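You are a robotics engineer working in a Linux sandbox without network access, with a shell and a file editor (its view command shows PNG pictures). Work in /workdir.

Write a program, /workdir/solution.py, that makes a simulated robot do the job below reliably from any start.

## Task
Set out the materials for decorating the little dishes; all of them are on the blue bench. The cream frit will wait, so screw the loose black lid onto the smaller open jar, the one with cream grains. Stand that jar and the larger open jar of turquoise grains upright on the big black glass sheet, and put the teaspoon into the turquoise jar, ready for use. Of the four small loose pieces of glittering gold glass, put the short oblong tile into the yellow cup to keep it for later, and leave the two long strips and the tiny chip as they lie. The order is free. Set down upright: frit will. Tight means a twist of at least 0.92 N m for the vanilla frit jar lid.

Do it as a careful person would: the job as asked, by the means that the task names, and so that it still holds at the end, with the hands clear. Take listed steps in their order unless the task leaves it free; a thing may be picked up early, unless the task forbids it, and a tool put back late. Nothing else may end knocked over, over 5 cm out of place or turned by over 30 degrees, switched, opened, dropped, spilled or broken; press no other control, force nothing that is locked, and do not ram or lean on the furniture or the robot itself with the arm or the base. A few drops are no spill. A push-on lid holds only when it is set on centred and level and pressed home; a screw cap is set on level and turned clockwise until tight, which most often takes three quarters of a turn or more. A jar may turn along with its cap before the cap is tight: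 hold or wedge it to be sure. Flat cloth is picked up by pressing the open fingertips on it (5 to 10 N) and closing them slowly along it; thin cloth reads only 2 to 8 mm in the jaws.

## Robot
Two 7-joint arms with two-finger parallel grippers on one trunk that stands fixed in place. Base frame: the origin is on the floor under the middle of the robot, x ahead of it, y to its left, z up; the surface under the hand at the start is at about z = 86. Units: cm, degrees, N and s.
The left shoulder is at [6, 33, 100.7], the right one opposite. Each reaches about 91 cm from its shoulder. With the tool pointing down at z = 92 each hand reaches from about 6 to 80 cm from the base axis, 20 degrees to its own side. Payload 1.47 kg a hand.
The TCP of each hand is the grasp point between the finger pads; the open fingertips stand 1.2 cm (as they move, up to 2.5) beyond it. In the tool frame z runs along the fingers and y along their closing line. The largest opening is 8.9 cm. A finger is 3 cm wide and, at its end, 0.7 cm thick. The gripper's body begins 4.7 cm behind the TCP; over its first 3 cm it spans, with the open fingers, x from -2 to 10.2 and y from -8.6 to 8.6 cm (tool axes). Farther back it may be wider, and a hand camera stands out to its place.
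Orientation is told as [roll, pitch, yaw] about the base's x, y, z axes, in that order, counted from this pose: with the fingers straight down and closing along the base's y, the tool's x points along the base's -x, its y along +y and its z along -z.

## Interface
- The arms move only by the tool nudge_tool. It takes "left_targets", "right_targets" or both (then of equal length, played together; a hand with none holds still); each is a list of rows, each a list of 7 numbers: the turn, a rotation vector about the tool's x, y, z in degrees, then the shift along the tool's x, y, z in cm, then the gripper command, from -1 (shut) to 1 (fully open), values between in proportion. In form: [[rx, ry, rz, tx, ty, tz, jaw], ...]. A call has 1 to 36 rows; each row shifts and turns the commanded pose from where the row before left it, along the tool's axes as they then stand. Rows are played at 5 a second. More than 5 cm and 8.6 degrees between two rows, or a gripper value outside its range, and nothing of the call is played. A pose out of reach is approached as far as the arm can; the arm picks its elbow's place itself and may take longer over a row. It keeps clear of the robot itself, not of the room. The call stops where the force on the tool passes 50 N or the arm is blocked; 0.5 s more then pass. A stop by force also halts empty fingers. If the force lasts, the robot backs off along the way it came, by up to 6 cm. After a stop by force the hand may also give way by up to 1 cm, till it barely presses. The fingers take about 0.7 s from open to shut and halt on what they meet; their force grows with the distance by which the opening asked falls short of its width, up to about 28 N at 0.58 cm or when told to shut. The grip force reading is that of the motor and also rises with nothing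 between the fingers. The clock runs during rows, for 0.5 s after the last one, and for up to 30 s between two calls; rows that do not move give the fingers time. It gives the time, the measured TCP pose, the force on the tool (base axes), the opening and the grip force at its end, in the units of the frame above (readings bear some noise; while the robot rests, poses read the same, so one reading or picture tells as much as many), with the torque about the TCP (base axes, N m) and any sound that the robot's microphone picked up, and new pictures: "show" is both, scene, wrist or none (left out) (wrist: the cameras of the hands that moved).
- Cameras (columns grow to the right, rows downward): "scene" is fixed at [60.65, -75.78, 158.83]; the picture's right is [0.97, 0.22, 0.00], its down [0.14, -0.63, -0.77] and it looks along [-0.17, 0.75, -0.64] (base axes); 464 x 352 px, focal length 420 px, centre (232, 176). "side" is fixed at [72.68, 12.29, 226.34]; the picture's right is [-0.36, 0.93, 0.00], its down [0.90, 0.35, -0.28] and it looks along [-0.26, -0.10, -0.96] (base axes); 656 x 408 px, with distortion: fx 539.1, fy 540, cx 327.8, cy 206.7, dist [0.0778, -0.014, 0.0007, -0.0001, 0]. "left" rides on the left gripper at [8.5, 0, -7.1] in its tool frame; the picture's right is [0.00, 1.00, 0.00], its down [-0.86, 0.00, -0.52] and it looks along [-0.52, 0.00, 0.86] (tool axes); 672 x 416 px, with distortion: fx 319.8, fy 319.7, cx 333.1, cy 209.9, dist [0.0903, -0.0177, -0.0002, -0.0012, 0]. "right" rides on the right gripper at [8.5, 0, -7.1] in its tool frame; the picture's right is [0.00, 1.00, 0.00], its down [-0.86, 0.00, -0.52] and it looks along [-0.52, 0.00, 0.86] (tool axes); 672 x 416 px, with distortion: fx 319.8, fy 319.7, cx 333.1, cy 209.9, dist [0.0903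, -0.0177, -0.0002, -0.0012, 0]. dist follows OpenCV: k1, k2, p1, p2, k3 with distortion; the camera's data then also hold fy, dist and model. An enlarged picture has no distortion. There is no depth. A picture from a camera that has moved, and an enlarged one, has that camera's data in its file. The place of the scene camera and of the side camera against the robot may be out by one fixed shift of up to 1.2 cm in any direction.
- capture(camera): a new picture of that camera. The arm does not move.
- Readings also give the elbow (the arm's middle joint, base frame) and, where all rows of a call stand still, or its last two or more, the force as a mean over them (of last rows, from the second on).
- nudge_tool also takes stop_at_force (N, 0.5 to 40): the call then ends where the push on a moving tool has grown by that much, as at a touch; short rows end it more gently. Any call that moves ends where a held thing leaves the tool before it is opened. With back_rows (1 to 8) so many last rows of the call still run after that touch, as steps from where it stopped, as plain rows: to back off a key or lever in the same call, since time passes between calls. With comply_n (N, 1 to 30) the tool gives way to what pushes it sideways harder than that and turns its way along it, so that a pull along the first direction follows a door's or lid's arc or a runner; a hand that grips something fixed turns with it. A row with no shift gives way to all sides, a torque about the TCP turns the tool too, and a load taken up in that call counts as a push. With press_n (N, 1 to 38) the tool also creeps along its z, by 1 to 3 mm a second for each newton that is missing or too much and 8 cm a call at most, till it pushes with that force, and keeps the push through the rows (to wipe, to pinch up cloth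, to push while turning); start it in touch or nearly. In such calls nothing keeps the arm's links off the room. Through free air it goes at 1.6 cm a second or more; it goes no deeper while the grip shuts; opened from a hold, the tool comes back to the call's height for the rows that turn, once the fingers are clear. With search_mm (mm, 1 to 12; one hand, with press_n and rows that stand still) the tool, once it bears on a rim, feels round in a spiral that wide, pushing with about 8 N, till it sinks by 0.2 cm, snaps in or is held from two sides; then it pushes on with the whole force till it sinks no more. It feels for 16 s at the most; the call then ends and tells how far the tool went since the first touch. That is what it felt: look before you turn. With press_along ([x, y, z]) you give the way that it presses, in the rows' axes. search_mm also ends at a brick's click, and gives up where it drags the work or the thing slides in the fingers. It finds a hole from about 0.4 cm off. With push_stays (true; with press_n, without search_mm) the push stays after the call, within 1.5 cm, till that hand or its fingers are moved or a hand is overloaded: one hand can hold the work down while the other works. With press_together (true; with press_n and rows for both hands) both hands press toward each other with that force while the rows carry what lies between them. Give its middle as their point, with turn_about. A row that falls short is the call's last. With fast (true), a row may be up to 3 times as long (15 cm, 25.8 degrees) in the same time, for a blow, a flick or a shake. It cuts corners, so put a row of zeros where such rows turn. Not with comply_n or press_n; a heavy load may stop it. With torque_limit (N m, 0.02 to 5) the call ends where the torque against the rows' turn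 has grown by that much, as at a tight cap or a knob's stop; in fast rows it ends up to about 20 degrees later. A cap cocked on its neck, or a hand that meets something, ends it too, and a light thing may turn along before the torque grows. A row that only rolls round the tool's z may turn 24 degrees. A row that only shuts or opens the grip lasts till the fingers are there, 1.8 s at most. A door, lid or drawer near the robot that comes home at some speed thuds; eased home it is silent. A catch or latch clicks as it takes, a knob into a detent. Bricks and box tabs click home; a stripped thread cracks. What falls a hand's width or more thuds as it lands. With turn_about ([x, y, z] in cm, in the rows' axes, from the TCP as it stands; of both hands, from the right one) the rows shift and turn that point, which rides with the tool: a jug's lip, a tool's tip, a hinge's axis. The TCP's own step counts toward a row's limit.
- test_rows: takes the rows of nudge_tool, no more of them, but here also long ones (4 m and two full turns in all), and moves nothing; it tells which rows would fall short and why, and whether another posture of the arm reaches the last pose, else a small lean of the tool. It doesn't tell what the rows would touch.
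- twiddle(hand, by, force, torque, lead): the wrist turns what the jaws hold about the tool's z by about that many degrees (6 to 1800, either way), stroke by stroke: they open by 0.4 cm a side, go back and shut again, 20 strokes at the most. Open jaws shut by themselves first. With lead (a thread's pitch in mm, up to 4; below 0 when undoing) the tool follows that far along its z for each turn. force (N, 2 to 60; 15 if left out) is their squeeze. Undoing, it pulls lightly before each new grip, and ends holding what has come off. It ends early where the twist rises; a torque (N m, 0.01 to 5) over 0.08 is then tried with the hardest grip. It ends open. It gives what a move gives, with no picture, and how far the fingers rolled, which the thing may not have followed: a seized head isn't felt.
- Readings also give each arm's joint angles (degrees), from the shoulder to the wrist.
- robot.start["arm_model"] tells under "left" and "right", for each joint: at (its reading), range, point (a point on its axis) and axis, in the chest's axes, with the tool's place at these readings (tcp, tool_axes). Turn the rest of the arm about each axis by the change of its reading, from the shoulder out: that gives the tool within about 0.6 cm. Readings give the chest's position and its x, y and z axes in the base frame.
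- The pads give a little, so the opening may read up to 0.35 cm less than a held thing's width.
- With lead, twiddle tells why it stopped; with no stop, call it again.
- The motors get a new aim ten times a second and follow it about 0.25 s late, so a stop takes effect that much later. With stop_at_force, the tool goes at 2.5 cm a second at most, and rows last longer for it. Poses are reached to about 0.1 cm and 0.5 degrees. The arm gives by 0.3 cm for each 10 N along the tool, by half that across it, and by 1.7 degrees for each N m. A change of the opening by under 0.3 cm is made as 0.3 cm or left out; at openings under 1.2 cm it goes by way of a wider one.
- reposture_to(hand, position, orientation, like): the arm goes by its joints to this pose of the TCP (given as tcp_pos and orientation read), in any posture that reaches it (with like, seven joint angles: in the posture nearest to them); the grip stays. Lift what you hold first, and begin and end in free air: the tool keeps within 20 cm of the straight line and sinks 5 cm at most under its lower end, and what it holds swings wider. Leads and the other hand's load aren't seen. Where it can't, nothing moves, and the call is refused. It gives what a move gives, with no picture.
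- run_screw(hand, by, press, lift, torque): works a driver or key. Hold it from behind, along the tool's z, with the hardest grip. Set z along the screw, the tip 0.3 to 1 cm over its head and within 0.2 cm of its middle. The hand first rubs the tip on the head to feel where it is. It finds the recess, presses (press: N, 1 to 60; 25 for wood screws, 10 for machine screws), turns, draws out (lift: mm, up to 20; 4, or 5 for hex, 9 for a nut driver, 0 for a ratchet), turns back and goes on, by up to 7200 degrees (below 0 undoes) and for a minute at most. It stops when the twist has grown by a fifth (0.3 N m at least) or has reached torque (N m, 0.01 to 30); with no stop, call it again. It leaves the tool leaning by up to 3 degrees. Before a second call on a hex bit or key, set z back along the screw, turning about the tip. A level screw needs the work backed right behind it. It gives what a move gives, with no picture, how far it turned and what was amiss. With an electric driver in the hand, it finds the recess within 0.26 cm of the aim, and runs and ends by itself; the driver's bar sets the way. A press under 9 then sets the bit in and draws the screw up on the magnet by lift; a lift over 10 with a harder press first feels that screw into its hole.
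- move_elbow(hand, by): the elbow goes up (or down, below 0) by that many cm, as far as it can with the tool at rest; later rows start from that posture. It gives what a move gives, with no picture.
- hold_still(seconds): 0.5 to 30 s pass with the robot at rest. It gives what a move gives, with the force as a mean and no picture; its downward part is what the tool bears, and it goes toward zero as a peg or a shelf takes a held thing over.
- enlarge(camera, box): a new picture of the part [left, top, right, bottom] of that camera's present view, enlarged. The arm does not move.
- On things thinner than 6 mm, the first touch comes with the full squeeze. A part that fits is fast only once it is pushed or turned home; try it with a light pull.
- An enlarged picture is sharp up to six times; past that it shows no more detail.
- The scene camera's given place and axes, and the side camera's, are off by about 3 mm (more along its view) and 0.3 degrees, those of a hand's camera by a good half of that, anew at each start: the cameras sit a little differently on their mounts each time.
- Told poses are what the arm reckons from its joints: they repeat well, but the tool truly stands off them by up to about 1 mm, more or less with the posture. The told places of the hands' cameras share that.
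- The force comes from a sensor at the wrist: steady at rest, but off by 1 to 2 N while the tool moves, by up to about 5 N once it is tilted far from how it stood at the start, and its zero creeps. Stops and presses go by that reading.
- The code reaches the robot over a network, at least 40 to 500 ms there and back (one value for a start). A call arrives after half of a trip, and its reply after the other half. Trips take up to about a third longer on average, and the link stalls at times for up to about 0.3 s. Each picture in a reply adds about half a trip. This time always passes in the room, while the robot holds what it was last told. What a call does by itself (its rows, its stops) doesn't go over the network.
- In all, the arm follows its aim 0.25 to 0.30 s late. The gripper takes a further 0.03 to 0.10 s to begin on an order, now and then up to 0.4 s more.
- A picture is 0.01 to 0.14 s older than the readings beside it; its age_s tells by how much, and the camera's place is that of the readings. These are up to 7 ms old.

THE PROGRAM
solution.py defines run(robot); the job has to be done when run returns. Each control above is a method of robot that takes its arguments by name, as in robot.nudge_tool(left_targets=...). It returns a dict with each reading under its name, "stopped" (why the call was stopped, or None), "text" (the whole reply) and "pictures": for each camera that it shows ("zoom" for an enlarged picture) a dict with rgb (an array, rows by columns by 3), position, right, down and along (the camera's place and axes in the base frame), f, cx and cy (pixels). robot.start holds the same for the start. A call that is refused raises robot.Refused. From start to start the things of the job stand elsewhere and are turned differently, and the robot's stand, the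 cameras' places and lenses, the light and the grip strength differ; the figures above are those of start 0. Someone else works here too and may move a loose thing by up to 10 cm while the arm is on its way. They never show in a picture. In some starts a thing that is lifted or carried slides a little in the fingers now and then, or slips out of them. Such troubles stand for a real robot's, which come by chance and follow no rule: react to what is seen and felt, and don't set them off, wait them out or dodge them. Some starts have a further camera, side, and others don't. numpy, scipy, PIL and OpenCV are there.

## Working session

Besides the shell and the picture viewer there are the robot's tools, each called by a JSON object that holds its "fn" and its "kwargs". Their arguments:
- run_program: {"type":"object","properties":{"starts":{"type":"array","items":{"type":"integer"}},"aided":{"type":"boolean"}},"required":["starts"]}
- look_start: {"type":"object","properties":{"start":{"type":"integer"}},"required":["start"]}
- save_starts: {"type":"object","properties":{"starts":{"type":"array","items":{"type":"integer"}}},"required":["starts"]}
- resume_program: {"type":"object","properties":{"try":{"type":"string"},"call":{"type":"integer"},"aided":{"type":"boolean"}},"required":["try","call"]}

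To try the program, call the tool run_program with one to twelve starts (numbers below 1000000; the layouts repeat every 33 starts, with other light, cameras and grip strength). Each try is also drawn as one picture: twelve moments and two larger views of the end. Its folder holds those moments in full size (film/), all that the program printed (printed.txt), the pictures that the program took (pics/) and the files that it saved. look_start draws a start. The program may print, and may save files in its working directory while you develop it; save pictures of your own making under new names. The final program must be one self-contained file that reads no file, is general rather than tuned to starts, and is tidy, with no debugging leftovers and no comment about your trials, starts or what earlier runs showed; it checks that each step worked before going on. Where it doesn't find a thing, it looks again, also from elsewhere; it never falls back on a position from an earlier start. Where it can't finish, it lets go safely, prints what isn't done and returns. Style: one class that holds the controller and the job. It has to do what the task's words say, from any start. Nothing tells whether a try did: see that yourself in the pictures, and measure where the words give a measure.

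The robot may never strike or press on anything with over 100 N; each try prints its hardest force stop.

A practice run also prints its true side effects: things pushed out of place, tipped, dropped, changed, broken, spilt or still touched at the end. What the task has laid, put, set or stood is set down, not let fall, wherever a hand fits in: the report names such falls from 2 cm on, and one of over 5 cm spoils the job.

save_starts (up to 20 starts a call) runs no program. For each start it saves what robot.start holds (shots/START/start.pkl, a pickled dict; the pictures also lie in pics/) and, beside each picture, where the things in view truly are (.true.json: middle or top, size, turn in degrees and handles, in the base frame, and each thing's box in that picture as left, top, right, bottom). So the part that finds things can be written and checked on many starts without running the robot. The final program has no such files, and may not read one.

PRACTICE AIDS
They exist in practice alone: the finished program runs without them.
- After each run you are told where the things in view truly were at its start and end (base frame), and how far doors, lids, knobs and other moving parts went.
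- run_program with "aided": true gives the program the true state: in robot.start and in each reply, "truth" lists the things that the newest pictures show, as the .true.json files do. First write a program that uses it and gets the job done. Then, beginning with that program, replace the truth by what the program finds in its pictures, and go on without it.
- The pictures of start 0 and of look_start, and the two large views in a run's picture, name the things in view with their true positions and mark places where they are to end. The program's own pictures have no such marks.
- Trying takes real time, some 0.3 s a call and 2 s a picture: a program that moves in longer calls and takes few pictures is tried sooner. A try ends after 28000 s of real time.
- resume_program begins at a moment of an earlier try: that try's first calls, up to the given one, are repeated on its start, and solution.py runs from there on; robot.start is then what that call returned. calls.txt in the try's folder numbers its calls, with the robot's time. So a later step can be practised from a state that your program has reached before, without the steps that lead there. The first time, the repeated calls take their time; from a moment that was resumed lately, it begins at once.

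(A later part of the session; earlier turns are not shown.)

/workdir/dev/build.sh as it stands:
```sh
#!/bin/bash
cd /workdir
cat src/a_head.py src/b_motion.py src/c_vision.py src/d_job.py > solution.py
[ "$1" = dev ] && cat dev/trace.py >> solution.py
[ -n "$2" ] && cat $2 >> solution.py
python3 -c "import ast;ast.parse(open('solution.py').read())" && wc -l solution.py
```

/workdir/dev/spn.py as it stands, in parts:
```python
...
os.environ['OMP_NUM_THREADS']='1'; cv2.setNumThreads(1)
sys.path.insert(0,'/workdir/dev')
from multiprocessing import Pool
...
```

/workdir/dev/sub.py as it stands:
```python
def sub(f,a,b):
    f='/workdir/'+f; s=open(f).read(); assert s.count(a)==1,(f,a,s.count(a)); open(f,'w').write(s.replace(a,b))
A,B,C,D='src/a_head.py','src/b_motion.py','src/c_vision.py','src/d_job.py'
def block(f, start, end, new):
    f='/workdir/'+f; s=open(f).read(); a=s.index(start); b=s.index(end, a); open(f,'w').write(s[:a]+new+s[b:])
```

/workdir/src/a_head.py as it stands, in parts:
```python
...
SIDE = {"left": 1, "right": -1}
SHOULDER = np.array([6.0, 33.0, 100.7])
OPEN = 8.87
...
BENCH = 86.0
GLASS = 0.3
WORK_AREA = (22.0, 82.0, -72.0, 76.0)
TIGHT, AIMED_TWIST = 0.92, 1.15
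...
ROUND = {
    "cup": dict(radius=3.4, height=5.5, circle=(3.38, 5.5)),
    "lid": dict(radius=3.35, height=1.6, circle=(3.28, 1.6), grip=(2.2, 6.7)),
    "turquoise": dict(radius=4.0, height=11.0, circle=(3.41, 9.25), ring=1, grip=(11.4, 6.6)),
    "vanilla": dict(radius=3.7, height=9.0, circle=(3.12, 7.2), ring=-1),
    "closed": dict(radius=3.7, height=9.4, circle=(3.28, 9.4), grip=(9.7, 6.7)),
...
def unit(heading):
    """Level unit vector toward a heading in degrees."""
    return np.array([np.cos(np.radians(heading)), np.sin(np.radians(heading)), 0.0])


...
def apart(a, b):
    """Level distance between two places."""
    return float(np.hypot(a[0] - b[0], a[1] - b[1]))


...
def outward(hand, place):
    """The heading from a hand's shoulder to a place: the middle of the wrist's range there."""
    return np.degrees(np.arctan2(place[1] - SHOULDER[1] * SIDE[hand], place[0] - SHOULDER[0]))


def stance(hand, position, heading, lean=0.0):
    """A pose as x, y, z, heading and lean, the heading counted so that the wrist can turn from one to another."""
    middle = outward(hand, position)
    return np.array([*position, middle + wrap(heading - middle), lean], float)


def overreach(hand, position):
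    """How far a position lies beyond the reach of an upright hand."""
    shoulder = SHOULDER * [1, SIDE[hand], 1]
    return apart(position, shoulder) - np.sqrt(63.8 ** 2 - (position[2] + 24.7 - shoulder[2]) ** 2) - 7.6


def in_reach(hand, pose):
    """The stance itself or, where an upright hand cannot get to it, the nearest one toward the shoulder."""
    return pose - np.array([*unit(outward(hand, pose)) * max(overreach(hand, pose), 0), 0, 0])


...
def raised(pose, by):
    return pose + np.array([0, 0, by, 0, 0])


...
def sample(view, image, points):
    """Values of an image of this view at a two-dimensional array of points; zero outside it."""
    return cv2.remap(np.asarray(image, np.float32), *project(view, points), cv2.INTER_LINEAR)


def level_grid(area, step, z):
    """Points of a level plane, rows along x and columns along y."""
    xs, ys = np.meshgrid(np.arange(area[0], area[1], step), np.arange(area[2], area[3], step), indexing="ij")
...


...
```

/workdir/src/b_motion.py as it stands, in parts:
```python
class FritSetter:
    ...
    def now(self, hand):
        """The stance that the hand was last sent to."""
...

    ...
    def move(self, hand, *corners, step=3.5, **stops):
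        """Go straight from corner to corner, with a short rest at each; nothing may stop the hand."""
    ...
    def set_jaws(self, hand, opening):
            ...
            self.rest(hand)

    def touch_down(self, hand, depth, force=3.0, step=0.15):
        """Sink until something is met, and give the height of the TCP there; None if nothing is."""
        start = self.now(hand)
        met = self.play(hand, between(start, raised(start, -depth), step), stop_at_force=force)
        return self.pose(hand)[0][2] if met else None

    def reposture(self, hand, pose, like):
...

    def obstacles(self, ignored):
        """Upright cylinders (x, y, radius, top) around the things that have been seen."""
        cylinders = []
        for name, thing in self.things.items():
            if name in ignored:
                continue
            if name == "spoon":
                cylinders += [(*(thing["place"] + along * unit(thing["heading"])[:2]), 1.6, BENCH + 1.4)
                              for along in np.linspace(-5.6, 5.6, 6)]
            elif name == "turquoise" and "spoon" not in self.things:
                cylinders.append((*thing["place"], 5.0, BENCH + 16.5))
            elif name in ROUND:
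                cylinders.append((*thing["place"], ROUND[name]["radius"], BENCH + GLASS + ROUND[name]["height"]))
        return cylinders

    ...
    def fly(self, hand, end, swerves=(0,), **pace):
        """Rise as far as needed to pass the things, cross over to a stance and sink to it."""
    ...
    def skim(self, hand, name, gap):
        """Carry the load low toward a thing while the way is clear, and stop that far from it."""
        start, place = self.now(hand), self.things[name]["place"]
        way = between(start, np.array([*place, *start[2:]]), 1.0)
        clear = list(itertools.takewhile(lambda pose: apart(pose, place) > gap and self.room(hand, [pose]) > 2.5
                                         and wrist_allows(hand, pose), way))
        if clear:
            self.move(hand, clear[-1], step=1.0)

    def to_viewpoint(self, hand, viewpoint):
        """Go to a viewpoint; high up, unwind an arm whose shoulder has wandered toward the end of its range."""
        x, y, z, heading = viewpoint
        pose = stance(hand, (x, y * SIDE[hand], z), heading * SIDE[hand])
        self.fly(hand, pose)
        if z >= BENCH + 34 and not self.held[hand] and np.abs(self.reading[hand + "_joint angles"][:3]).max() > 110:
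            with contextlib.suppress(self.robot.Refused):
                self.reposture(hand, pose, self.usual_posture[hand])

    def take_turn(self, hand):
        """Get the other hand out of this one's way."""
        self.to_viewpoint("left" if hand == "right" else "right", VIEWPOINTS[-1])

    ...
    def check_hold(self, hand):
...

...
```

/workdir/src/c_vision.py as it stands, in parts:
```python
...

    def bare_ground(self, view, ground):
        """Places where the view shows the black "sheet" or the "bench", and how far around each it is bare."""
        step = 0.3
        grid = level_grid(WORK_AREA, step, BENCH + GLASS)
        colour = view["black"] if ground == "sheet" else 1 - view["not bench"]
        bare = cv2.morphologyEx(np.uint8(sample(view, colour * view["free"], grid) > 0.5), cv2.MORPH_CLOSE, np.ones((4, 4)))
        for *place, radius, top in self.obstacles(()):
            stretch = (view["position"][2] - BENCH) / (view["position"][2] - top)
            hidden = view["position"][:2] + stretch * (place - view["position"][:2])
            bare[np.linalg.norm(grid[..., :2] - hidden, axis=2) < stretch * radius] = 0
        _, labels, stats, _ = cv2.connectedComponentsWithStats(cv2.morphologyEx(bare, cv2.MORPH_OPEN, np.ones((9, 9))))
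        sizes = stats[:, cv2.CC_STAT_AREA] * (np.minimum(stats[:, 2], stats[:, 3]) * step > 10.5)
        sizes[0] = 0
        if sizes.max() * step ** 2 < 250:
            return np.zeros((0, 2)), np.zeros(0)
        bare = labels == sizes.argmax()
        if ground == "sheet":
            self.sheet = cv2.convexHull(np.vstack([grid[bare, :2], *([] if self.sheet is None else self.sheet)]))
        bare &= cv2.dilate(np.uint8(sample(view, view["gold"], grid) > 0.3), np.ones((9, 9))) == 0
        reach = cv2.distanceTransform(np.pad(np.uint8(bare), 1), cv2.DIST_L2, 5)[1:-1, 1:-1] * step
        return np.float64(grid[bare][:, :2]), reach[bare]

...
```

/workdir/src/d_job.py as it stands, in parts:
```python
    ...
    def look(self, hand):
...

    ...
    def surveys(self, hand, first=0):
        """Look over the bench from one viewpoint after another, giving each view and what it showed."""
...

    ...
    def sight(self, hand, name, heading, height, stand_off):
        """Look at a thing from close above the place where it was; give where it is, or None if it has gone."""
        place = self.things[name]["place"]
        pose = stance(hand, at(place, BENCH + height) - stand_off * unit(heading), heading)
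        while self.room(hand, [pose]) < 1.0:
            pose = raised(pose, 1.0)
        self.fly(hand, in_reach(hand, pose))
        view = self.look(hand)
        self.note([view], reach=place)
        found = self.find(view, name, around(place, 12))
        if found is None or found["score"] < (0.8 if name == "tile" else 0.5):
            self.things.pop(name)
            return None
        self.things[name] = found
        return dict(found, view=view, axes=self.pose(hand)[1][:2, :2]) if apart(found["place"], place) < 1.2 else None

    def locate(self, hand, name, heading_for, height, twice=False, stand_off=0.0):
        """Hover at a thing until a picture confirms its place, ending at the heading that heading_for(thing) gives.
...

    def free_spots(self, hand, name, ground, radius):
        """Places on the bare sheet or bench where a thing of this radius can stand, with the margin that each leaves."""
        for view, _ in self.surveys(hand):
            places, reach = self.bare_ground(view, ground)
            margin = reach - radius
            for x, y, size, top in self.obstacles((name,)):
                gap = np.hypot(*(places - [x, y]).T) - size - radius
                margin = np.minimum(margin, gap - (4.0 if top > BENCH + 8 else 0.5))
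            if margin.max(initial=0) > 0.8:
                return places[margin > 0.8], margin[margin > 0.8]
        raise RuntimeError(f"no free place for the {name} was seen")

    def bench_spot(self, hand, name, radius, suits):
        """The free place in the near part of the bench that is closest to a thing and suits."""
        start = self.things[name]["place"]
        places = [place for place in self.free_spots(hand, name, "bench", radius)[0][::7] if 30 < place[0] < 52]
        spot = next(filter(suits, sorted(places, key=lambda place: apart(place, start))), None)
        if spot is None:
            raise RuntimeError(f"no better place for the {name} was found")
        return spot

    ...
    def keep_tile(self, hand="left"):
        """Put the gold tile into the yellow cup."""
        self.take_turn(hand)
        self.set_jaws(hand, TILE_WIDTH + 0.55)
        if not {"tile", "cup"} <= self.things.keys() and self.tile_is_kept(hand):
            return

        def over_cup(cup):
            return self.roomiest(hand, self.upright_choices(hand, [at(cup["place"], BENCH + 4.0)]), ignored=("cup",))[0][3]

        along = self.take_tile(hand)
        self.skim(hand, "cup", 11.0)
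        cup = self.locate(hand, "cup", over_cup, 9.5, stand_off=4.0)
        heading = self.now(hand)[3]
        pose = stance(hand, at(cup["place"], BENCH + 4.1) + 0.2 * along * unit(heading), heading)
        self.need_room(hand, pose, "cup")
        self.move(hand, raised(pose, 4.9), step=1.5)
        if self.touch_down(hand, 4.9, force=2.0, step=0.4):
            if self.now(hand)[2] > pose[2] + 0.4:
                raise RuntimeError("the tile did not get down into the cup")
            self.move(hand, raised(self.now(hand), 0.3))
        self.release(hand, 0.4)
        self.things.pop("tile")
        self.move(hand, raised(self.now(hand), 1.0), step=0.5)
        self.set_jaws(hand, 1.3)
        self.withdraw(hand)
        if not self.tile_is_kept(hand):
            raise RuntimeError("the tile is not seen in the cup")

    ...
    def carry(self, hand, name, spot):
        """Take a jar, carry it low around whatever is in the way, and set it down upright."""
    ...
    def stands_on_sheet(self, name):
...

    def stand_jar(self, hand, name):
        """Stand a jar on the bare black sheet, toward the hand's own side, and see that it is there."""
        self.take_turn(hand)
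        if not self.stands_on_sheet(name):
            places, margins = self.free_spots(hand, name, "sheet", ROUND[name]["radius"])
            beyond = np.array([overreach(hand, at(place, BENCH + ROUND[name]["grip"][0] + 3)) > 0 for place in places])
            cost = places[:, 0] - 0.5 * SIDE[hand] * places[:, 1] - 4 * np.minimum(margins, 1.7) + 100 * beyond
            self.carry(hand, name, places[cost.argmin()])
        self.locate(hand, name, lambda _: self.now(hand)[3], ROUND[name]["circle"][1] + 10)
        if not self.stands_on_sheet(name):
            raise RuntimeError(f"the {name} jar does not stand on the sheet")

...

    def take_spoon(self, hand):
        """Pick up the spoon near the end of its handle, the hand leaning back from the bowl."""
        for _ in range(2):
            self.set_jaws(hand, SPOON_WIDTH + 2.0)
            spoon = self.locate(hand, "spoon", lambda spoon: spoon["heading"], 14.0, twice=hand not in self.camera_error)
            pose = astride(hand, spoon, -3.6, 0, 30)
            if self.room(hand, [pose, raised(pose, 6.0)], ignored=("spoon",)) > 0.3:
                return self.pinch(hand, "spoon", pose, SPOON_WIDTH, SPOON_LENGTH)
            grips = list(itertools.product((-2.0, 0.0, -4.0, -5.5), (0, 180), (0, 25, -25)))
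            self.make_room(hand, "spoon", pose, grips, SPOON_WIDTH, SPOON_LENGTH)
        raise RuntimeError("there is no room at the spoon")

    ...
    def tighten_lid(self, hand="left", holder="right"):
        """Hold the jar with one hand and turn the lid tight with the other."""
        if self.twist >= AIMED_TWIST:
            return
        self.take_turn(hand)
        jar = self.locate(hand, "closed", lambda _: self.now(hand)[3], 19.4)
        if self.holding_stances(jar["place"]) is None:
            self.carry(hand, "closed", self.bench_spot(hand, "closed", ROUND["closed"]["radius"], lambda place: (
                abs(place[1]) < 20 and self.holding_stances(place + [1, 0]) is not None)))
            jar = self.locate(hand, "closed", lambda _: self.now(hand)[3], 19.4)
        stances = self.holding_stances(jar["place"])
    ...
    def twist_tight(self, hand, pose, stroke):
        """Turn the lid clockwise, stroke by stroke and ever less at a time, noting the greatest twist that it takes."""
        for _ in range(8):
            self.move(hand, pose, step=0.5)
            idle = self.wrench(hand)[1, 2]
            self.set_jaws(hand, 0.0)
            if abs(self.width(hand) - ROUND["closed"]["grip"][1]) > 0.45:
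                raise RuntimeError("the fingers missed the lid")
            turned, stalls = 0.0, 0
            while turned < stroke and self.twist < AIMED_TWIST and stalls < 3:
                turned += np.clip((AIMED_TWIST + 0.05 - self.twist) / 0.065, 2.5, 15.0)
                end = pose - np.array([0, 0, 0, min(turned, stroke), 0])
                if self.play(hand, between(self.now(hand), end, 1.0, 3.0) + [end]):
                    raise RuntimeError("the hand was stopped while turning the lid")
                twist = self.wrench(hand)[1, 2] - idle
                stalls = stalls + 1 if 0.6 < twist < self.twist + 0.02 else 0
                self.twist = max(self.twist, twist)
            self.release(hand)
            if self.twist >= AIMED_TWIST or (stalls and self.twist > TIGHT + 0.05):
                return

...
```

```bash
cd /workdir && python - <<'E'
import sys; sys.path.insert(0,'/workdir/dev')
from sub import *
sub(A,'''def overreach(hand, position):
    """How far a position lies beyond the reach of an upright hand."""
    shoulder = SHOULDER * [1, SIDE[hand], 1]
    return apart(position, shoulder) - np.sqrt(63.8 ** 2 - (position[2] + 24.7 - shoulder[2]) ** 2) - 7.6


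def in_reach(hand, pose):
    """The stance itself or, where an upright hand cannot get to it, the nearest one toward the shoulder."""
    return pose - np.array([*unit(outward(hand, pose)) * max(overreach(hand, pose), 0), 0, 0])
''','''def stretch(hand, place):
    """Level distance from a hand's shoulder to a place."""
    return apart(place, SHOULDER * [1, SIDE[hand], 1])


def upright_reach(z):
    """How far from its shoulder an upright hand gets at a height."""
    return np.sqrt(63.8 ** 2 - (z + 24.7 - SHOULDER[2]) ** 2) + 7.6


def in_reach(hand, pose, most=99.0):
    """The stance itself or, where an upright hand cannot get to it, the nearest one toward the shoulder."""
    beyond = max(stretch(hand, pose) - min(upright_reach(pose[2]), most), 0)
    return pose - np.array([*beyond * unit(outward(hand, pose)), 0, 0])
''')
sub(B,'''    def obstacles(self, ignored):''','''    def lift_elbow(self, hand):
        """Raise an elbow that has swung aside: reaching out from there would wind up the shoulder."""
        if abs(self.reading[hand + "_joint angles"][2]) > 30:
            self.reading = self.robot.move_elbow(hand=hand, by=20)
            self.check_hold(hand)

    def unwind(self, hand):
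        """Where the shoulder has wound up toward the end of its range, turn it back, high over the bench."""
        pose, joints = self.now(hand), self.reading[hand + "_joint angles"]
        if max(abs(joints[0]), abs(joints[2])) > 110:
            high = in_reach(hand, raised(pose, max(BENCH + 32 - pose[2], 0)), 45.0)
            self.fly(hand, high)
            with contextlib.suppress(self.robot.Refused):
                self.reposture(hand, high, [*self.usual_posture[hand][:6], joints[6]])
            self.check_hold(hand)
            self.fly(hand, pose)

    def obstacles(self, ignored):''')
sub(B,'''        start = self.now(hand)
        lowest = max(''','''        start = self.now(hand)
        if stretch(hand, end) > stretch(hand, start) + 5:
            self.lift_elbow(hand)
        lowest = max(''')
sub(B,'''        if clear:
            self.move(hand, clear[-1], step=1.0)''','''        if clear:
            self.lift_elbow(hand)
            self.move(hand, clear[-1], step=1.0)''')
block(B,'    def to_viewpoint','    def take_turn','''    def to_viewpoint(self, hand, viewpoint):
        x, y, z, heading = viewpoint
        self.fly(hand, stance(hand, (x, y * SIDE[hand], z), heading * SIDE[hand]))
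        if not self.held[hand]:
            self.unwind(hand)

''')
sub(D,'''        self.fly(hand, in_reach(hand, pose))
        view = self.look(hand)''','''        self.fly(hand, in_reach(hand, pose))
        if stretch(hand, pose) > 48:
            self.unwind(hand)
        view = self.look(hand)''')
# bare ground from several views
block(C,'    def bare_ground','        _, labels, stats','''    def bare_ground(self, views, ground):
        """Places where the views show the black "sheet" or the "bench", and how far around each it is bare."""
        step = 0.3
        grid = level_grid(WORK_AREA, step, BENCH + GLASS)
        bare, gold = np.zeros((2, *grid.shape[:2]), bool)
        for view in views:
            seen = sample(view, (view["black"] if ground == "sheet" else 1 - view["not bench"]) * view["free"], grid) > 0.5
            for *place, radius, top in self.obstacles(()):
                scale = (view["position"][2] - BENCH) / (view["position"][2] - top)
                hidden = view["position"][:2] + scale * (place - view["position"][:2])
                seen &= np.linalg.norm(grid[..., :2] - hidden, axis=2) > scale * radius
            bare |= seen
            gold |= sample(view, view["gold"], grid) > 0.3
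        bare = cv2.morphologyEx(np.uint8(bare), cv2.MORPH_CLOSE, np.ones((4, 4)))
''')
sub(C,'''        bare &= cv2.dilate(np.uint8(sample(view, view["gold"], grid) > 0.3), np.ones((9, 9))) == 0''','''        bare &= cv2.dilate(np.uint8(gold), np.ones((9, 9))) == 0''')
block(D,'    def free_spots','    def bench_spot','''    def free_spots(self, hand, name, ground, radius):
        """Places in reach on the bare sheet or bench where a thing of this radius can stand, each with its margin."""
        views = []
        for view, _ in self.surveys(hand):
            views.append(view)
            places, reach = self.bare_ground(views, ground)
            margin = reach - radius
            for x, y, size, top in self.obstacles((name,)):
                gap = np.hypot(*(places - [x, y]).T) - size - radius
                margin = np.minimum(margin, gap - (3.5 if top > BENCH + 8 else 0.5))
            spots = [(place, gap) for place, gap in zip(places, margin)
                     if gap > 0.8 and stretch(hand, place) < upright_reach(BENCH + 14)]
            if spots:
                return spots
        return []

''')
sub(D,'''        places = [place for place in self.free_spots(hand, name, "bench", radius)[0][::7] if 30 < place[0] < 52]''',
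'''        places = [place for place, _ in self.free_spots(hand, name, "bench", radius)[::7] if 30 < place[0] < 52]''')
block(D,'    def stand_jar(','    def take_spoon','''    def stand_jar(self, name, hands):
        """Stand a jar on the bare black sheet with the first hand that finds a place, and see that it is there."""
        for hand in hands:
            self.take_turn(hand)
            if self.stands_on_sheet(name):
                break
            self.set_jaws(hand, OPEN)
            if spots := self.free_spots(hand, name, "sheet", ROUND[name]["radius"]):
                nearest_on_own_side = min(spots, key=lambda spot: spot[0] @ [1, -0.5 * SIDE[hand]] - 4 * min(spot[1], 1.7))
                self.carry(hand, name, nearest_on_own_side[0])
                break
        self.locate(hand, name, lambda _: self.now(hand)[3], ROUND[name]["circle"][1] + 10)
        if not self.stands_on_sheet(name):
            raise RuntimeError(f"the {name} jar does not stand on the sheet")

    def stand_turquoise(self):
        self.stand_jar("turquoise", ("right", "left"))

    def stand_vanilla(self):
        self.stand_jar("closed", ("left", "right"))

''')
sub(D,'''        self.skim(hand, "cup", 11.0)
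''','''        self.skim(hand, "cup", 11.0)
        # If the tile has to be set down again, it goes here, away from the other pieces.
        self.held[hand]["home"][:2] = self.now(hand)[:2]
''')
sub(D,'''self.twist < AIMED_TWIST and stalls < 3:''','''self.twist < AIMED_TWIST and stalls < 6:''')
sub(D,'''            if self.twist >= AIMED_TWIST or (stalls and self.twist > TIGHT + 0.05):''','''            if self.twist >= AIMED_TWIST:''')
E
sed -n '/def bare_ground/,/return np.float64/p' src/c_vision.py | tail -16; dev/build.sh dev
```

```text
                hidden = view["position"][:2] + scale * (place - view["position"][:2])
                seen &= np.linalg.norm(grid[..., :2] - hidden, axis=2) > scale * radius
            bare |= seen
            gold |= sample(view, view["gold"], grid) > 0.3
        bare = cv2.morphologyEx(np.uint8(bare), cv2.MORPH_CLOSE, np.ones((4, 4)))
        _, labels, stats, _ = cv2.connectedComponentsWithStats(cv2.morphologyEx(bare, cv2.MORPH_OPEN, np.ones((9, 9))))
        sizes = stats[:, cv2.CC_STAT_AREA] * (np.minimum(stats[:, 2], stats[:, 3]) * step > 10.5)
        sizes[0] = 0
        if sizes.max() * step ** 2 < 250:
            return np.zeros((0, 2)), np.zeros(0)
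        bare = labels == sizes.argmax()
        if ground == "sheet":
            self.sheet = cv2.convexHull(np.vstack([grid[bare, :2], *([] if self.sheet is None else self.sheet)]))
        bare &= cv2.dilate(np.uint8(gold), np.ones((9, 9))) == 0
        reach = cv2.distanceTransform(np.pad(np.uint8(bare), 1), cv2.DIST_L2, 5)[1:-1, 1:-1] * step
        return np.float64(grid[bare][:, :2]), reach[bare]
1245 solution.py
```

{"fn": "run_program", "kwargs": {"starts": [112,113,114,115,116,117,118,119,120,121,122,123]}}

```text
start 112: the program ran to its end; ended at 379 s after 157 calls; force stops 0; side effects: none; picture: runs/026_start112/film.png
truly, at the start (base frame, cm): dichroic glass tile middle [71.3, 18.7, 86.4], turned -123.0 degrees; frit cup middle [35.4, 29.8, 88.8], turned -40.0 degrees; vanilla frit jar middle [37.4, 9.0, 90.5], turned -30.0 degrees; big black glass sheet middle [71.4, 4.3, 86.1], turned -90.0 degrees; turquoise frit jar middle [34.7, -8.7, 91.5], turned 18.0 degrees; teaspoon middle [37.4, -35.9, 86.7], turned -126.0 degrees; vanilla frit jar lid middle [46.0, 19.0, 86.8], turned -90.0 degrees; white glass square middle [63.5, -28.5, 86.1], turned -88.0 degrees
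truly, at the end (base frame, cm): dichroic glass tile middle [35.5, 29.6, 86.5], turned -116.0 degrees; frit cup middle [35.5, 29.9, 88.8], turned -41.0 degrees; vanilla frit jar middle [64.1, 10.5, 90.8], turned -117.0 degrees; big black glass sheet middle [71.4, 4.3, 86.1], turned -90.0 degrees; turquoise frit jar middle [63.7, -9.8, 91.8], turned 17.0 degrees; teaspoon middle [64.2, -8.2, 94.9], turned -113.0 degrees; vanilla frit jar lid middle [64.1, 10.5, 94.9], turned -73.0 degrees; wide dichroic glass strip middle [68.5, 17.9, 86.4], turned 129.0 degrees; small dichroic glass chip middle [71.3, 16.7, 86.4], turned 166.0 degrees; thin dichroic glass strip middle [72.5, 16.5, 86.4], turned 45.0 degrees; big white glass sheet middle [82.6, -7.9, 86.4], turned -90.0 degrees; long clear glass sheet middle [90.9, 25.7, 86.4], turned 53.0 degrees; narrow glue brush middle [97.5, 5.1, 86.4], turned -92.0 degrees; fused white glass blank middle [62.2, -65.5, 86.3], turned -92.0 degrees; wide wash brush middle [101.5, 17.1, 86.4], turned -88.0 degrees; white glass square middle [63.5, -28.5, 86.1], turned -88.0 degrees
The job is done.

start 113: the program ran to its end; ended at 430 s after 175 calls; force stops 0; side effects: none; picture: runs/026_start113/film.png
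truly, at the start (base frame, cm): dichroic glass tile middle [66.3, 18.7, 86.4], turned -123.0 degrees; frit cup middle [37.7, 45.6, 88.8], turned -130.0 degrees; vanilla frit jar middle [30.1, 20.2, 90.5], turned 139.0 degrees; big black glass sheet middle [66.4, 4.3, 86.1], turned -90.0 degrees; turquoise frit jar middle [37.8, -1.9, 91.5], turned 113.0 degrees; teaspoon middle [49.7, -20.1, 86.7], turned -89.0 degrees; vanilla frit jar lid middle [41.0, 19.0, 86.8], turned -90.0 degrees
truly, at the end (base frame, cm): dichroic glass tile middle [37.5, 45.6, 86.5], turned -115.0 degrees; frit cup middle [37.8, 45.9, 88.8], turned -129.0 degrees; vanilla frit jar middle [59.2, 10.1, 90.8], turned 58.0 degrees; big black glass sheet middle [66.4, 4.3, 86.1], turned -90.0 degrees; turquoise frit jar middle [58.8, -9.7, 91.8], turned 113.0 degrees; teaspoon middle [58.7, -8.1, 94.4], turned -88.0 degrees; vanilla frit jar lid middle [59.2, 10.1, 94.9], turned 55.0 degrees; wide dichroic glass strip middle [63.5, 17.9, 86.4], turned 129.0 degrees; small dichroic glass chip middle [66.3, 16.7, 86.4], turned 166.0 degrees; thin dichroic glass strip middle [67.5, 16.5, 86.4], turned 45.0 degrees; big white glass sheet middle [77.6, -7.9, 86.4], turned -90.0 degrees; long clear glass sheet middle [85.9, 25.7, 86.4], turned 53.0 degrees; narrow glue brush middle [92.5, 5.1, 86.4], turned -92.0 degrees; fused white glass blank middle [57.2, -65.5, 86.3], turned -92.0 degrees; black glass square middle [58.5, -52.5, 86.1], turned -89.0 degrees; kiln door middle [70.2, -86.9, 114.5], turned to 0.0 degrees (shut 0.0, open 110.0)
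truly, parts that move: kiln door turns from 0 (shut) to 110 (open) degrees: 0 at the start, 0 to 0 on the way, 0 at the end
The job is done.

start 114: the program ran to its end; ended at 491 s after 202 calls; force stops 0; side effects: none; picture: runs/026_start114/film.png
truly, at the start (base frame, cm): dichroic glass tile middle [66.3, 13.7, 86.4], turned -123.0 degrees; frit cup middle [31.5, 37.9, 88.8], turned 52.0 degrees; vanilla frit jar middle [29.7, 5.2, 90.5], turned 79.0 degrees; big black glass sheet middle [66.4, -0.7, 86.1], turned -90.0 degrees; turquoise frit jar middle [44.2, -4.1, 91.5], turned -160.0 degrees; teaspoon middle [36.2, -48.8, 86.7], turned -68.0 degrees; vanilla frit jar lid middle [41.0, 14.0, 86.8], turned -90.0 degrees; white glass square middle [58.5, -33.5, 86.1], turned -88.0 degrees; wide dichroic glass strip middle [63.5, 12.9, 86.4], turned 129.0 degrees
truly, at the end (base frame, cm): dichroic glass tile middle [31.1, 37.6, 86.5], turned -121.0 degrees; frit cup middle [31.5, 38.1, 88.8], turned 53.0 degrees; vanilla frit jar middle [59.1, 5.2, 90.8], turned -15.0 degrees; big black glass sheet middle [66.4, -0.7, 86.1], turned -90.0 degrees; turquoise frit jar middle [58.7, -14.5, 91.8], turned -160.0 degrees; teaspoon middle [59.7, -12.9, 95.2], turned -139.0 degrees; vanilla frit jar lid middle [59.1, 5.2, 94.9], turned -73.0 degrees; big white glass sheet middle [77.6, -12.9, 86.4], turned -90.0 degrees; white glass square middle [58.5, -33.5, 86.1], turned -88.0 degrees; small dichroic glass chip middle [66.3, 11.7, 86.4], turned 166.0 degrees; thin dichroic glass strip middle [67.5, 11.5, 86.4], turned 45.0 degrees; wide dichroic glass strip middle [63.5, 12.9, 86.4], turned 129.0 degrees; clear glass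 square middle [58.5, -45.5, 86.1], turned -93.0 degrees; narrow glue brush middle [92.5, 0.1, 86.4], turned -92.0 degrees; clear glass strip middle [65.0, 59.5, 86.9], turned -87.0 degrees; fused black glass blank middle [96.5, -19.5, 86.3], turned -86.0 degrees
truly, parts that move: kiln power switch turns from -13 (shut) to 13 (open) degrees: -13 at the start, -13 to -13 on the way, -13 at the end
Setback in put_spoon: the spoon slipped out of the fingers
Setback in put_spoon: the spoon slipped out of the fingers
Setback in put_spoon: row 1 steps farther than a row can; nothing moved
Setback in start_lid: the right hand fell short of its aim
Setback in start_lid: the lid slid in the fingers
The job is done.

start 115: the program ran to its end; ended at 370 s after 152 calls; force stops 0; side effects: none; picture: runs/026_start115/film.png
truly, at the start (base frame, cm): dichroic glass tile middle [71.3, 13.7, 86.4], turned -123.0 degrees; frit cup middle [49.6, 23.8, 88.8], turned 33.0 degrees; vanilla frit jar middle [40.6, -5.8, 90.5], turned 83.0 degrees; big black glass sheet middle [71.4, -0.7, 86.1], turned -90.0 degrees; turquoise frit jar middle [52.2, -16.9, 91.5], turned 81.0 degrees; teaspoon middle [36.4, -33.2, 86.7], turned 171.0 degrees
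truly, at the end (base frame, cm): dichroic glass tile middle [49.7, 23.7, 86.5], turned -121.0 degrees; frit cup middle [49.8, 23.9, 88.8], turned 33.0 degrees; vanilla frit jar middle [64.2, 6.5, 90.8], turned -15.0 degrees; big black glass sheet middle [71.4, -0.7, 86.1], turned -90.0 degrees; turquoise frit jar middle [64.2, -7.6, 91.8], turned 81.0 degrees; teaspoon middle [65.9, -8.4, 95.2], turned 148.0 degrees; vanilla frit jar lid middle [64.2, 6.5, 94.9], turned -89.0 degrees; wide dichroic glass strip middle [68.5, 12.9, 86.4], turned 129.0 degrees; small dichroic glass chip middle [71.3, 11.7, 86.4], turned 166.0 degrees; thin dichroic glass strip middle [72.5, 11.5, 86.4], turned 45.0 degrees; big white glass sheet middle [82.6, -12.9, 86.4], turned -90.0 degrees; long clear glass sheet middle [90.9, 20.7, 86.4], turned 53.0 degrees; narrow glue brush middle [97.5, 0.1, 86.4], turned -92.0 degrees; fused white glass blank middle [62.2, -70.5, 86.3], turned -92.0 degrees; wide wash brush middle [101.5, 12.1, 86.4], turned -88.0 degrees; black glass square middle [63.5, -57.5, 86.1], turned -89.0 degrees
The job is done.

start 116: the program ran to its end; ended at 367 s after 157 calls; force stops 0; side effects: none; picture: runs/026_start116/film.png
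truly, at the start (base frame, cm): dichroic glass tile middle [66.3, 8.7, 86.4], turned -123.0 degrees; frit cup middle [46.2, 34.7, 88.8], turned 30.0 degrees; vanilla frit jar middle [29.5, 11.1, 90.5], turned -157.0 degrees; big black glass sheet middle [66.4, -5.7, 86.1], turned -90.0 degrees; turquoise frit jar middle [38.4, -17.4, 91.5], turned 61.0 degrees; teaspoon middle [27.6, -14.4, 86.7], turned 103.0 degrees; vanilla frit jar lid middle [41.0, 9.0, 86.8], turned -90.0 degrees
truly, at the end (base frame, cm): dichroic glass tile middle [46.2, 34.2, 86.5], turned -129.0 degrees; frit cup middle [46.2, 34.7, 88.8], turned 30.0 degrees; vanilla frit jar middle [59.6, 0.2, 90.8], turned 74.0 degrees; big black glass sheet middle [66.4, -5.7, 86.1], turned -90.0 degrees; turquoise frit jar middle [59.2, -19.7, 91.8], turned 61.0 degrees; teaspoon middle [59.6, -21.6, 95.2], turned 106.0 degrees; vanilla frit jar lid middle [59.6, 0.2, 94.9], turned -35.0 degrees; wide dichroic glass strip middle [63.5, 7.9, 86.4], turned 129.0 degrees; small dichroic glass chip middle [66.3, 6.7, 86.4], turned 166.0 degrees; thin dichroic glass strip middle [67.5, 6.5, 86.4], turned 45.0 degrees; big white glass sheet middle [77.6, -17.9, 86.4], turned -90.0 degrees; long clear glass sheet middle [85.9, 15.7, 86.4], turned 53.0 degrees; narrow glue brush middle [92.5, -4.9, 86.4], turned -92.0 degrees; black glass square middle [58.5, -62.5, 86.1], turned -89.0 degrees; fused white glass blank middle [57.2, -75.5, 86.3], turned -92.0 degrees; clear glass square middle [58.5, -50.5, 86.1], turned -93.0 degrees
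The job is done.

start 117: the program ran to its end; ended at 491 s after 210 calls; force stops 0; side effects: none; picture: runs/026_start117/film.png
truly, at the start (base frame, cm): dichroic glass tile middle [66.3, 13.7, 86.4], turned -123.0 degrees; frit cup middle [28.1, 32.5, 88.8], turned -82.0 degrees; vanilla frit jar middle [32.5, -1.8, 90.5], turned -54.0 degrees; big black glass sheet middle [66.4, -0.7, 86.1], turned -90.0 degrees; turquoise frit jar middle [29.8, -15.0, 91.5], turned 79.0 degrees; teaspoon middle [45.8, -27.9, 86.7], turned -30.0 degrees; vanilla frit jar lid middle [41.0, 14.0, 86.8], turned -90.0 degrees
truly, at the end (base frame, cm): dichroic glass tile middle [28.4, 33.0, 86.5], turned -119.0 degrees; frit cup middle [28.2, 32.6, 88.8], turned -82.0 degrees; vanilla frit jar middle [59.3, 4.9, 90.8], turned -164.0 degrees; big black glass sheet middle [66.4, -0.7, 86.1], turned -90.0 degrees; turquoise frit jar middle [58.8, -15.1, 91.8], turned 77.0 degrees; teaspoon middle [58.3, -13.7, 94.5], turned -74.0 degrees; vanilla frit jar lid middle [59.3, 4.9, 94.9], turned -101.0 degrees; wide dichroic glass strip middle [63.5, 12.9, 86.4], turned 129.0 degrees; small dichroic glass chip middle [66.3, 11.7, 86.4], turned 166.0 degrees; thin dichroic glass strip middle [67.5, 11.5, 86.4], turned 45.0 degrees; big white glass sheet middle [77.6, -12.9, 86.4], turned -90.0 degrees; long clear glass sheet middle [85.9, 20.7, 86.4], turned 53.0 degrees; narrow glue brush middle [92.5, 0.1, 86.4], turned -92.0 degrees; fused white glass blank middle [57.2, -70.5, 86.3], turned -92.0 degrees; black glass square middle [58.5, -57.5, 86.1], turned -89.0 degrees; wide wash brush middle [96.5, 12.1, 86.4], turned -88.0 degrees
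truly, parts that move: kiln power switch turns from -13 (shut) to 13 (open) degrees: -13 at the start, -13 to -13 on the way, -13 at the end
Setback in keep_tile: the tile slipped out of the fingers
Setback in stand_turquoise: the turquoise slipped out of the fingers
Setback in stand_vanilla: the closed slipped out of the fingers
The job is done.

start 118: the program ran to its end; ended at 389 s after 162 calls; force stops 0; side effects: none; picture: runs/026_start118/film.png
truly, at the start (base frame, cm): dichroic glass tile middle [66.3, 13.7, 86.4], turned -123.0 degrees; frit cup middle [48.6, 30.9, 88.8], turned 159.0 degrees; vanilla frit jar middle [29.8, -12.2, 90.5], turned 17.0 degrees; big black glass sheet middle [66.4, -0.7, 86.1], turned -90.0 degrees; turquoise frit jar middle [41.4, -12.8, 91.5], turned 52.0 degrees; teaspoon middle [39.6, -47.2, 86.7], turned 63.0 degrees; vanilla frit jar lid middle [41.0, 14.0, 86.8], turned -90.0 degrees; wide dichroic glass strip middle [63.5, 12.9, 86.4], turned 129.0 degrees
truly, at the end (base frame, cm): dichroic glass tile middle [48.3, 30.8, 86.5], turned -121.0 degrees; frit cup middle [48.5, 31.0, 88.8], turned 160.0 degrees; vanilla frit jar middle [58.9, 5.3, 90.8], turned -104.0 degrees; big black glass sheet middle [66.4, -0.7, 86.1], turned -90.0 degrees; turquoise frit jar middle [58.8, -14.6, 91.8], turned 52.0 degrees; teaspoon middle [59.0, -16.3, 94.8], turned 104.0 degrees; vanilla frit jar lid middle [58.9, 5.3, 94.9], turned -112.0 degrees; wide dichroic glass strip middle [63.5, 12.9, 86.4], turned 129.0 degrees; small dichroic glass chip middle [66.3, 11.7, 86.4], turned 166.0 degrees; thin dichroic glass strip middle [67.5, 11.5, 86.4], turned 45.0 degrees; big white glass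 sheet middle [77.6, -12.9, 86.4], turned -90.0 degrees; long clear glass sheet middle [85.9, 20.7, 86.4], turned 53.0 degrees; narrow glue brush middle [92.5, 0.1, 86.4], turned -92.0 degrees; fused white glass blank middle [57.2, -70.5, 86.3], turned -92.0 degrees; black glass square middle [58.5, -57.5, 86.1], turned -89.0 degrees; wide wash brush middle [96.5, 12.1, 86.4], turned -88.0 degrees
truly, parts that move: kiln power switch turns from -13 (shut) to 13 (open) degrees: -13 at the start, -13 to -13 on the way, -13 at the end
The job is done.

start 119: the program ran to its end; ended at 342 s after 145 calls; force stops 0; side effects: none; picture: runs/026_start119/film.png
truly, at the start (base frame, cm): dichroic glass tile middle [66.3, 13.7, 86.4], turned -123.0 degrees; frit cup middle [56.0, 31.0, 88.8], turned 106.0 degrees; vanilla frit jar middle [46.7, 2.6, 90.5], turned 56.0 degrees; big black glass sheet middle [66.4, -0.7, 86.1], turned -90.0 degrees; turquoise frit jar middle [46.5, -35.4, 91.5], turned 165.0 degrees; teaspoon middle [32.7, -13.3, 86.7], turned 63.0 degrees; vanilla frit jar lid middle [41.0, 14.0, 86.8], turned -90.0 degrees
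truly, at the end (base frame, cm): dichroic glass tile middle [56.3, 31.3, 86.5], turned -124.0 degrees; frit cup middle [56.1, 31.1, 88.8], turned 103.0 degrees; vanilla frit jar middle [58.9, 7.4, 90.8], turned -38.0 degrees; big black glass sheet middle [66.4, -0.7, 86.1], turned -90.0 degrees; turquoise frit jar middle [59.2, -14.9, 91.8], turned 164.0 degrees; teaspoon middle [59.6, -16.6, 94.8], turned 109.0 degrees; vanilla frit jar lid middle [58.9, 7.4, 94.9], turned -79.0 degrees; wide dichroic glass strip middle [63.5, 12.9, 86.4], turned 129.0 degrees; small dichroic glass chip middle [66.3, 11.7, 86.4], turned 166.0 degrees; thin dichroic glass strip middle [67.5, 11.5, 86.4], turned 45.0 degrees; big white glass sheet middle [77.6, -12.9, 86.4], turned -90.0 degrees; long clear glass sheet middle [85.9, 20.7, 86.4], turned 53.0 degrees; narrow glue brush middle [92.5, 0.1, 86.4], turned -92.0 degrees; fused white glass blank middle [57.2, -70.5, 86.3], turned -92.0 degrees; black glass square middle [58.5, -57.5, 86.1], turned -89.0 degrees; wide wash brush middle [96.5, 12.1, 86.4], turned -88.0 degrees
The job is done.

start 120: the program ran to its end; ended at 356 s after 152 calls; force stops 0; side effects: none; picture: runs/026_start120/film.png
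truly, at the start (base frame, cm): dichroic glass tile middle [66.3, 18.7, 86.4], turned -123.0 degrees; frit cup middle [40.3, 41.5, 88.8], turned 124.0 degrees; vanilla frit jar middle [31.1, 12.0, 90.5], turned -111.0 degrees; big black glass sheet middle [66.4, 4.3, 86.1], turned -90.0 degrees; turquoise frit jar middle [46.2, -12.5, 91.5], turned -5.0 degrees; teaspoon middle [45.7, -42.0, 86.7], turned 124.0 degrees; vanilla frit jar lid middle [41.0, 19.0, 86.8], turned -90.0 degrees
truly, at the end (base frame, cm): dichroic glass tile middle [40.5, 41.8, 86.5], turned -135.0 degrees; frit cup middle [40.5, 42.0, 88.8], turned 118.0 degrees; vanilla frit jar middle [59.0, 11.5, 90.8], turned 134.0 degrees; big black glass sheet middle [66.4, 4.3, 86.1], turned -90.0 degrees; turquoise frit jar middle [59.2, -3.1, 91.8], turned -5.0 degrees; teaspoon middle [60.1, -4.9, 95.1], turned 117.0 degrees; vanilla frit jar lid middle [59.0, 11.5, 94.9], turned -70.0 degrees; wide dichroic glass strip middle [63.5, 17.9, 86.4], turned 129.0 degrees; thin dichroic glass strip middle [67.5, 16.5, 86.4], turned 45.0 degrees; big white glass sheet middle [77.6, -7.9, 86.4], turned -90.0 degrees; long clear glass sheet middle [85.9, 25.7, 86.4], turned 53.0 degrees; fused white glass blank middle [57.2, -65.5, 86.3], turned -92.0 degrees; narrow glue brush middle [92.5, 5.1, 86.4], turned -92.0 degrees; black glass square middle [58.5, -52.5, 86.1], turned -89.0 degrees; kiln door middle [70.1, -86.9, 114.5], turned to 0.0 degrees (shut 0.0, open 110.0); kiln power switch middle [67.3, -73.5, 92.6], turned to -13.0 degrees (shut -13.0, open 13.0)
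truly, parts that move: kiln door turns from 0 (shut) to 110 (open) degrees: 0 at the start, 0 to 0 on the way, 0 at the end; kiln power switch turns from -13 (shut) to 13 (open) degrees: -13 at the start, -13 to -13 on the way, -13 at the end; kitchen scale tare button slides from 0 (shut) to 2 (open) mm: -0 at the start, -0 to -0 on the way, -0 at the end; kiln programme dial turns from -50 (shut) to 50 (open) degrees: -50 at the start, -50 to -50 on the way, -50 at the end
The job is done.

start 121: the program ran to its end; ended at 381 s after 147 calls; force stops 0; side effects: none; picture: runs/026_start121/film.png
truly, at the start (base frame, cm): dichroic glass tile middle [66.3, 18.7, 86.4], turned -123.0 degrees; frit cup middle [46.9, 45.3, 88.8], turned 14.0 degrees; vanilla frit jar middle [31.6, -9.6, 90.5], turned -133.0 degrees; big black glass sheet middle [66.4, 4.3, 86.1], turned -90.0 degrees; turquoise frit jar middle [43.7, -22.0, 91.5], turned 3.0 degrees; teaspoon middle [28.7, -33.9, 86.7], turned -108.0 degrees; vanilla frit jar lid middle [41.0, 19.0, 86.8], turned -90.0 degrees; white glass square middle [58.5, -28.5, 86.1], turned -88.0 degrees
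truly, at the end (base frame, cm): dichroic glass tile middle [46.7, 44.7, 86.5], turned -121.0 degrees; frit cup middle [47.1, 45.4, 88.8], turned 14.0 degrees; vanilla frit jar middle [59.3, 9.6, 90.8], turned 135.0 degrees; big black glass sheet middle [66.4, 4.3, 86.1], turned -90.0 degrees; turquoise frit jar middle [59.0, -9.8, 91.8], turned 3.0 degrees; teaspoon middle [59.8, -8.1, 95.1], turned -114.0 degrees; vanilla frit jar lid middle [59.3, 9.6, 94.9], turned -77.0 degrees; wide dichroic glass strip middle [63.5, 17.9, 86.4], turned 129.0 degrees; small dichroic glass chip middle [66.3, 16.7, 86.4], turned 166.0 degrees; thin dichroic glass strip middle [67.5, 16.5, 86.4], turned 45.0 degrees; big white glass sheet middle [77.6, -7.9, 86.4], turned -90.0 degrees; long clear glass sheet middle [85.9, 25.7, 86.4], turned 53.0 degrees; narrow glue brush middle [92.5, 5.1, 86.4], turned -92.0 degrees; fused white glass blank middle [57.2, -65.5, 86.3], turned -92.0 degrees; black glass square middle [58.5, -52.5, 86.1], turned -89.0 degrees; kiln door middle [70.1, -86.9, 114.5], turned to 0.0 degrees (shut 0.0, open 110.0)
truly, parts that move: kiln door turns from 0 (shut) to 110 (open) degrees: 0 at the start, 0 to 0 on the way, 0 at the end; kiln power switch turns from -13 (shut) to 13 (open) degrees: -13 at the start, -13 to -13 on the way, -13 at the end
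The job is done.

start 122: the program ran to its end; ended at 664 s after 297 calls; force stops 0; side effects: none; picture: runs/026_start122/film.png
truly, at the start (base frame, cm): dichroic glass tile middle [66.3, 8.7, 86.4], turned -123.0 degrees; frit cup middle [28.6, 28.5, 88.8], turned 151.0 degrees; vanilla frit jar middle [46.1, -1.8, 90.5], turned -152.0 degrees; big black glass sheet middle [66.4, -5.7, 86.1], turned -90.0 degrees; turquoise frit jar middle [42.9, -22.4, 91.5], turned -111.0 degrees; teaspoon middle [40.9, -49.7, 86.7], turned 16.0 degrees; vanilla frit jar lid middle [41.0, 9.0, 86.8], turned -90.0 degrees
truly, at the end (base frame, cm): dichroic glass tile middle [66.6, 8.6, 86.4], turned -130.0 degrees; frit cup middle [28.6, 28.5, 88.8], turned 151.0 degrees; vanilla frit jar middle [59.1, 1.3, 90.8], turned 96.0 degrees; big black glass sheet middle [66.4, -5.7, 86.1], turned -90.0 degrees; turquoise frit jar middle [59.2, -19.4, 91.8], turned -111.0 degrees; teaspoon middle [59.2, -18.1, 94.9], turned -86.0 degrees; vanilla frit jar lid middle [59.1, 1.3, 94.9], turned -96.0 degrees; wide dichroic glass strip middle [63.4, 8.0, 86.4], turned 129.0 degrees; small dichroic glass chip middle [66.1, 6.7, 86.4], turned 162.0 degrees; thin dichroic glass strip middle [67.5, 6.5, 86.4], turned 45.0 degrees; long clear glass sheet middle [85.9, 15.7, 86.4], turned 53.0 degrees; big white glass sheet middle [77.6, -17.9, 86.4], turned -90.0 degrees; narrow glue brush middle [92.5, -4.9, 86.4], turned -92.0 degrees; wide wash brush middle [96.5, 7.1, 86.4], turned -88.0 degrees; black glass square middle [58.5, -62.5, 86.1], turned -89.0 degrees; fused white glass blank middle [57.2, -75.5, 86.3], turned -92.0 degrees
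Setback in keep_tile: the tile slipped out of the fingers
While freeing the left hand: the left hand was stopped: stopped in row 1 (left hand): the held thing left the tool; the commanded pose is now the measured one
Setback in keep_tile: the fingers missed the tile
Setback in keep_tile: the fingers missed the tile
Setback in keep_tile: the fingers missed the tile
Setback in keep_tile: the fingers missed the tile
Setback in keep_tile: the fingers missed the tile
Setback in keep_tile: the fingers missed the tile
Setback in keep_tile: the fingers missed the tile
Setback in keep_tile: the fingers missed the tile
Not done: the tile is not in the cup.

start 123: the program ran to its end; ended at 875 s after 349 calls; force stops 0; side effects: none; picture: runs/026_start123/film.png
truly, at the start (base frame, cm): dichroic glass tile middle [71.3, 13.7, 86.4], turned -123.0 degrees; frit cup middle [52.9, 37.4, 88.8], turned 172.0 degrees; vanilla frit jar middle [43.5, -1.8, 90.5], turned 133.0 degrees; big black glass sheet middle [71.4, -0.7, 86.1], turned -90.0 degrees; turquoise frit jar middle [40.8, -18.8, 91.5], turned 101.0 degrees; teaspoon middle [42.7, -37.0, 86.7], turned 16.0 degrees; vanilla frit jar lid middle [46.0, 14.0, 86.8], turned -90.0 degrees
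truly, at the end (base frame, cm): dichroic glass tile middle [52.6, 36.9, 86.5], turned -122.0 degrees; frit cup middle [52.9, 37.4, 88.8], turned 173.0 degrees; vanilla frit jar middle [63.8, 7.4, 90.8], turned 15.0 degrees; big black glass sheet middle [71.4, -0.7, 86.1], turned -90.0 degrees; turquoise frit jar middle [64.6, -4.5, 91.8], turned 98.0 degrees; teaspoon middle [45.0, -32.3, 86.7], turned 8.0 degrees; white glass square middle [63.5, -33.5, 86.1], turned -88.0 degrees; clear glass square middle [63.5, -45.5, 86.1], turned -93.0 degrees; black glass square middle [63.5, -57.5, 86.1], turned -89.0 degrees
Setback in stand_turquoise: the turquoise slipped out of the fingers
Setback in put_spoon: the spoon slipped out of the fingers
Setback in put_spoon: the right hand fell short of its aim
Setback in put_spoon: the right hand fell short of its aim
Setback in start_lid: the lid slid in the fingers
Setback in start_lid: the lid slid in the fingers
Setback in put_spoon: the right hand fell short of its aim
Setback in put_spoon: the right hand fell short of its aim
Setback in put_spoon: the right hand fell short of its aim
Setback in put_spoon: the right hand fell short of its aim
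Setback in put_spoon: the right hand fell short of its aim
aborted
```

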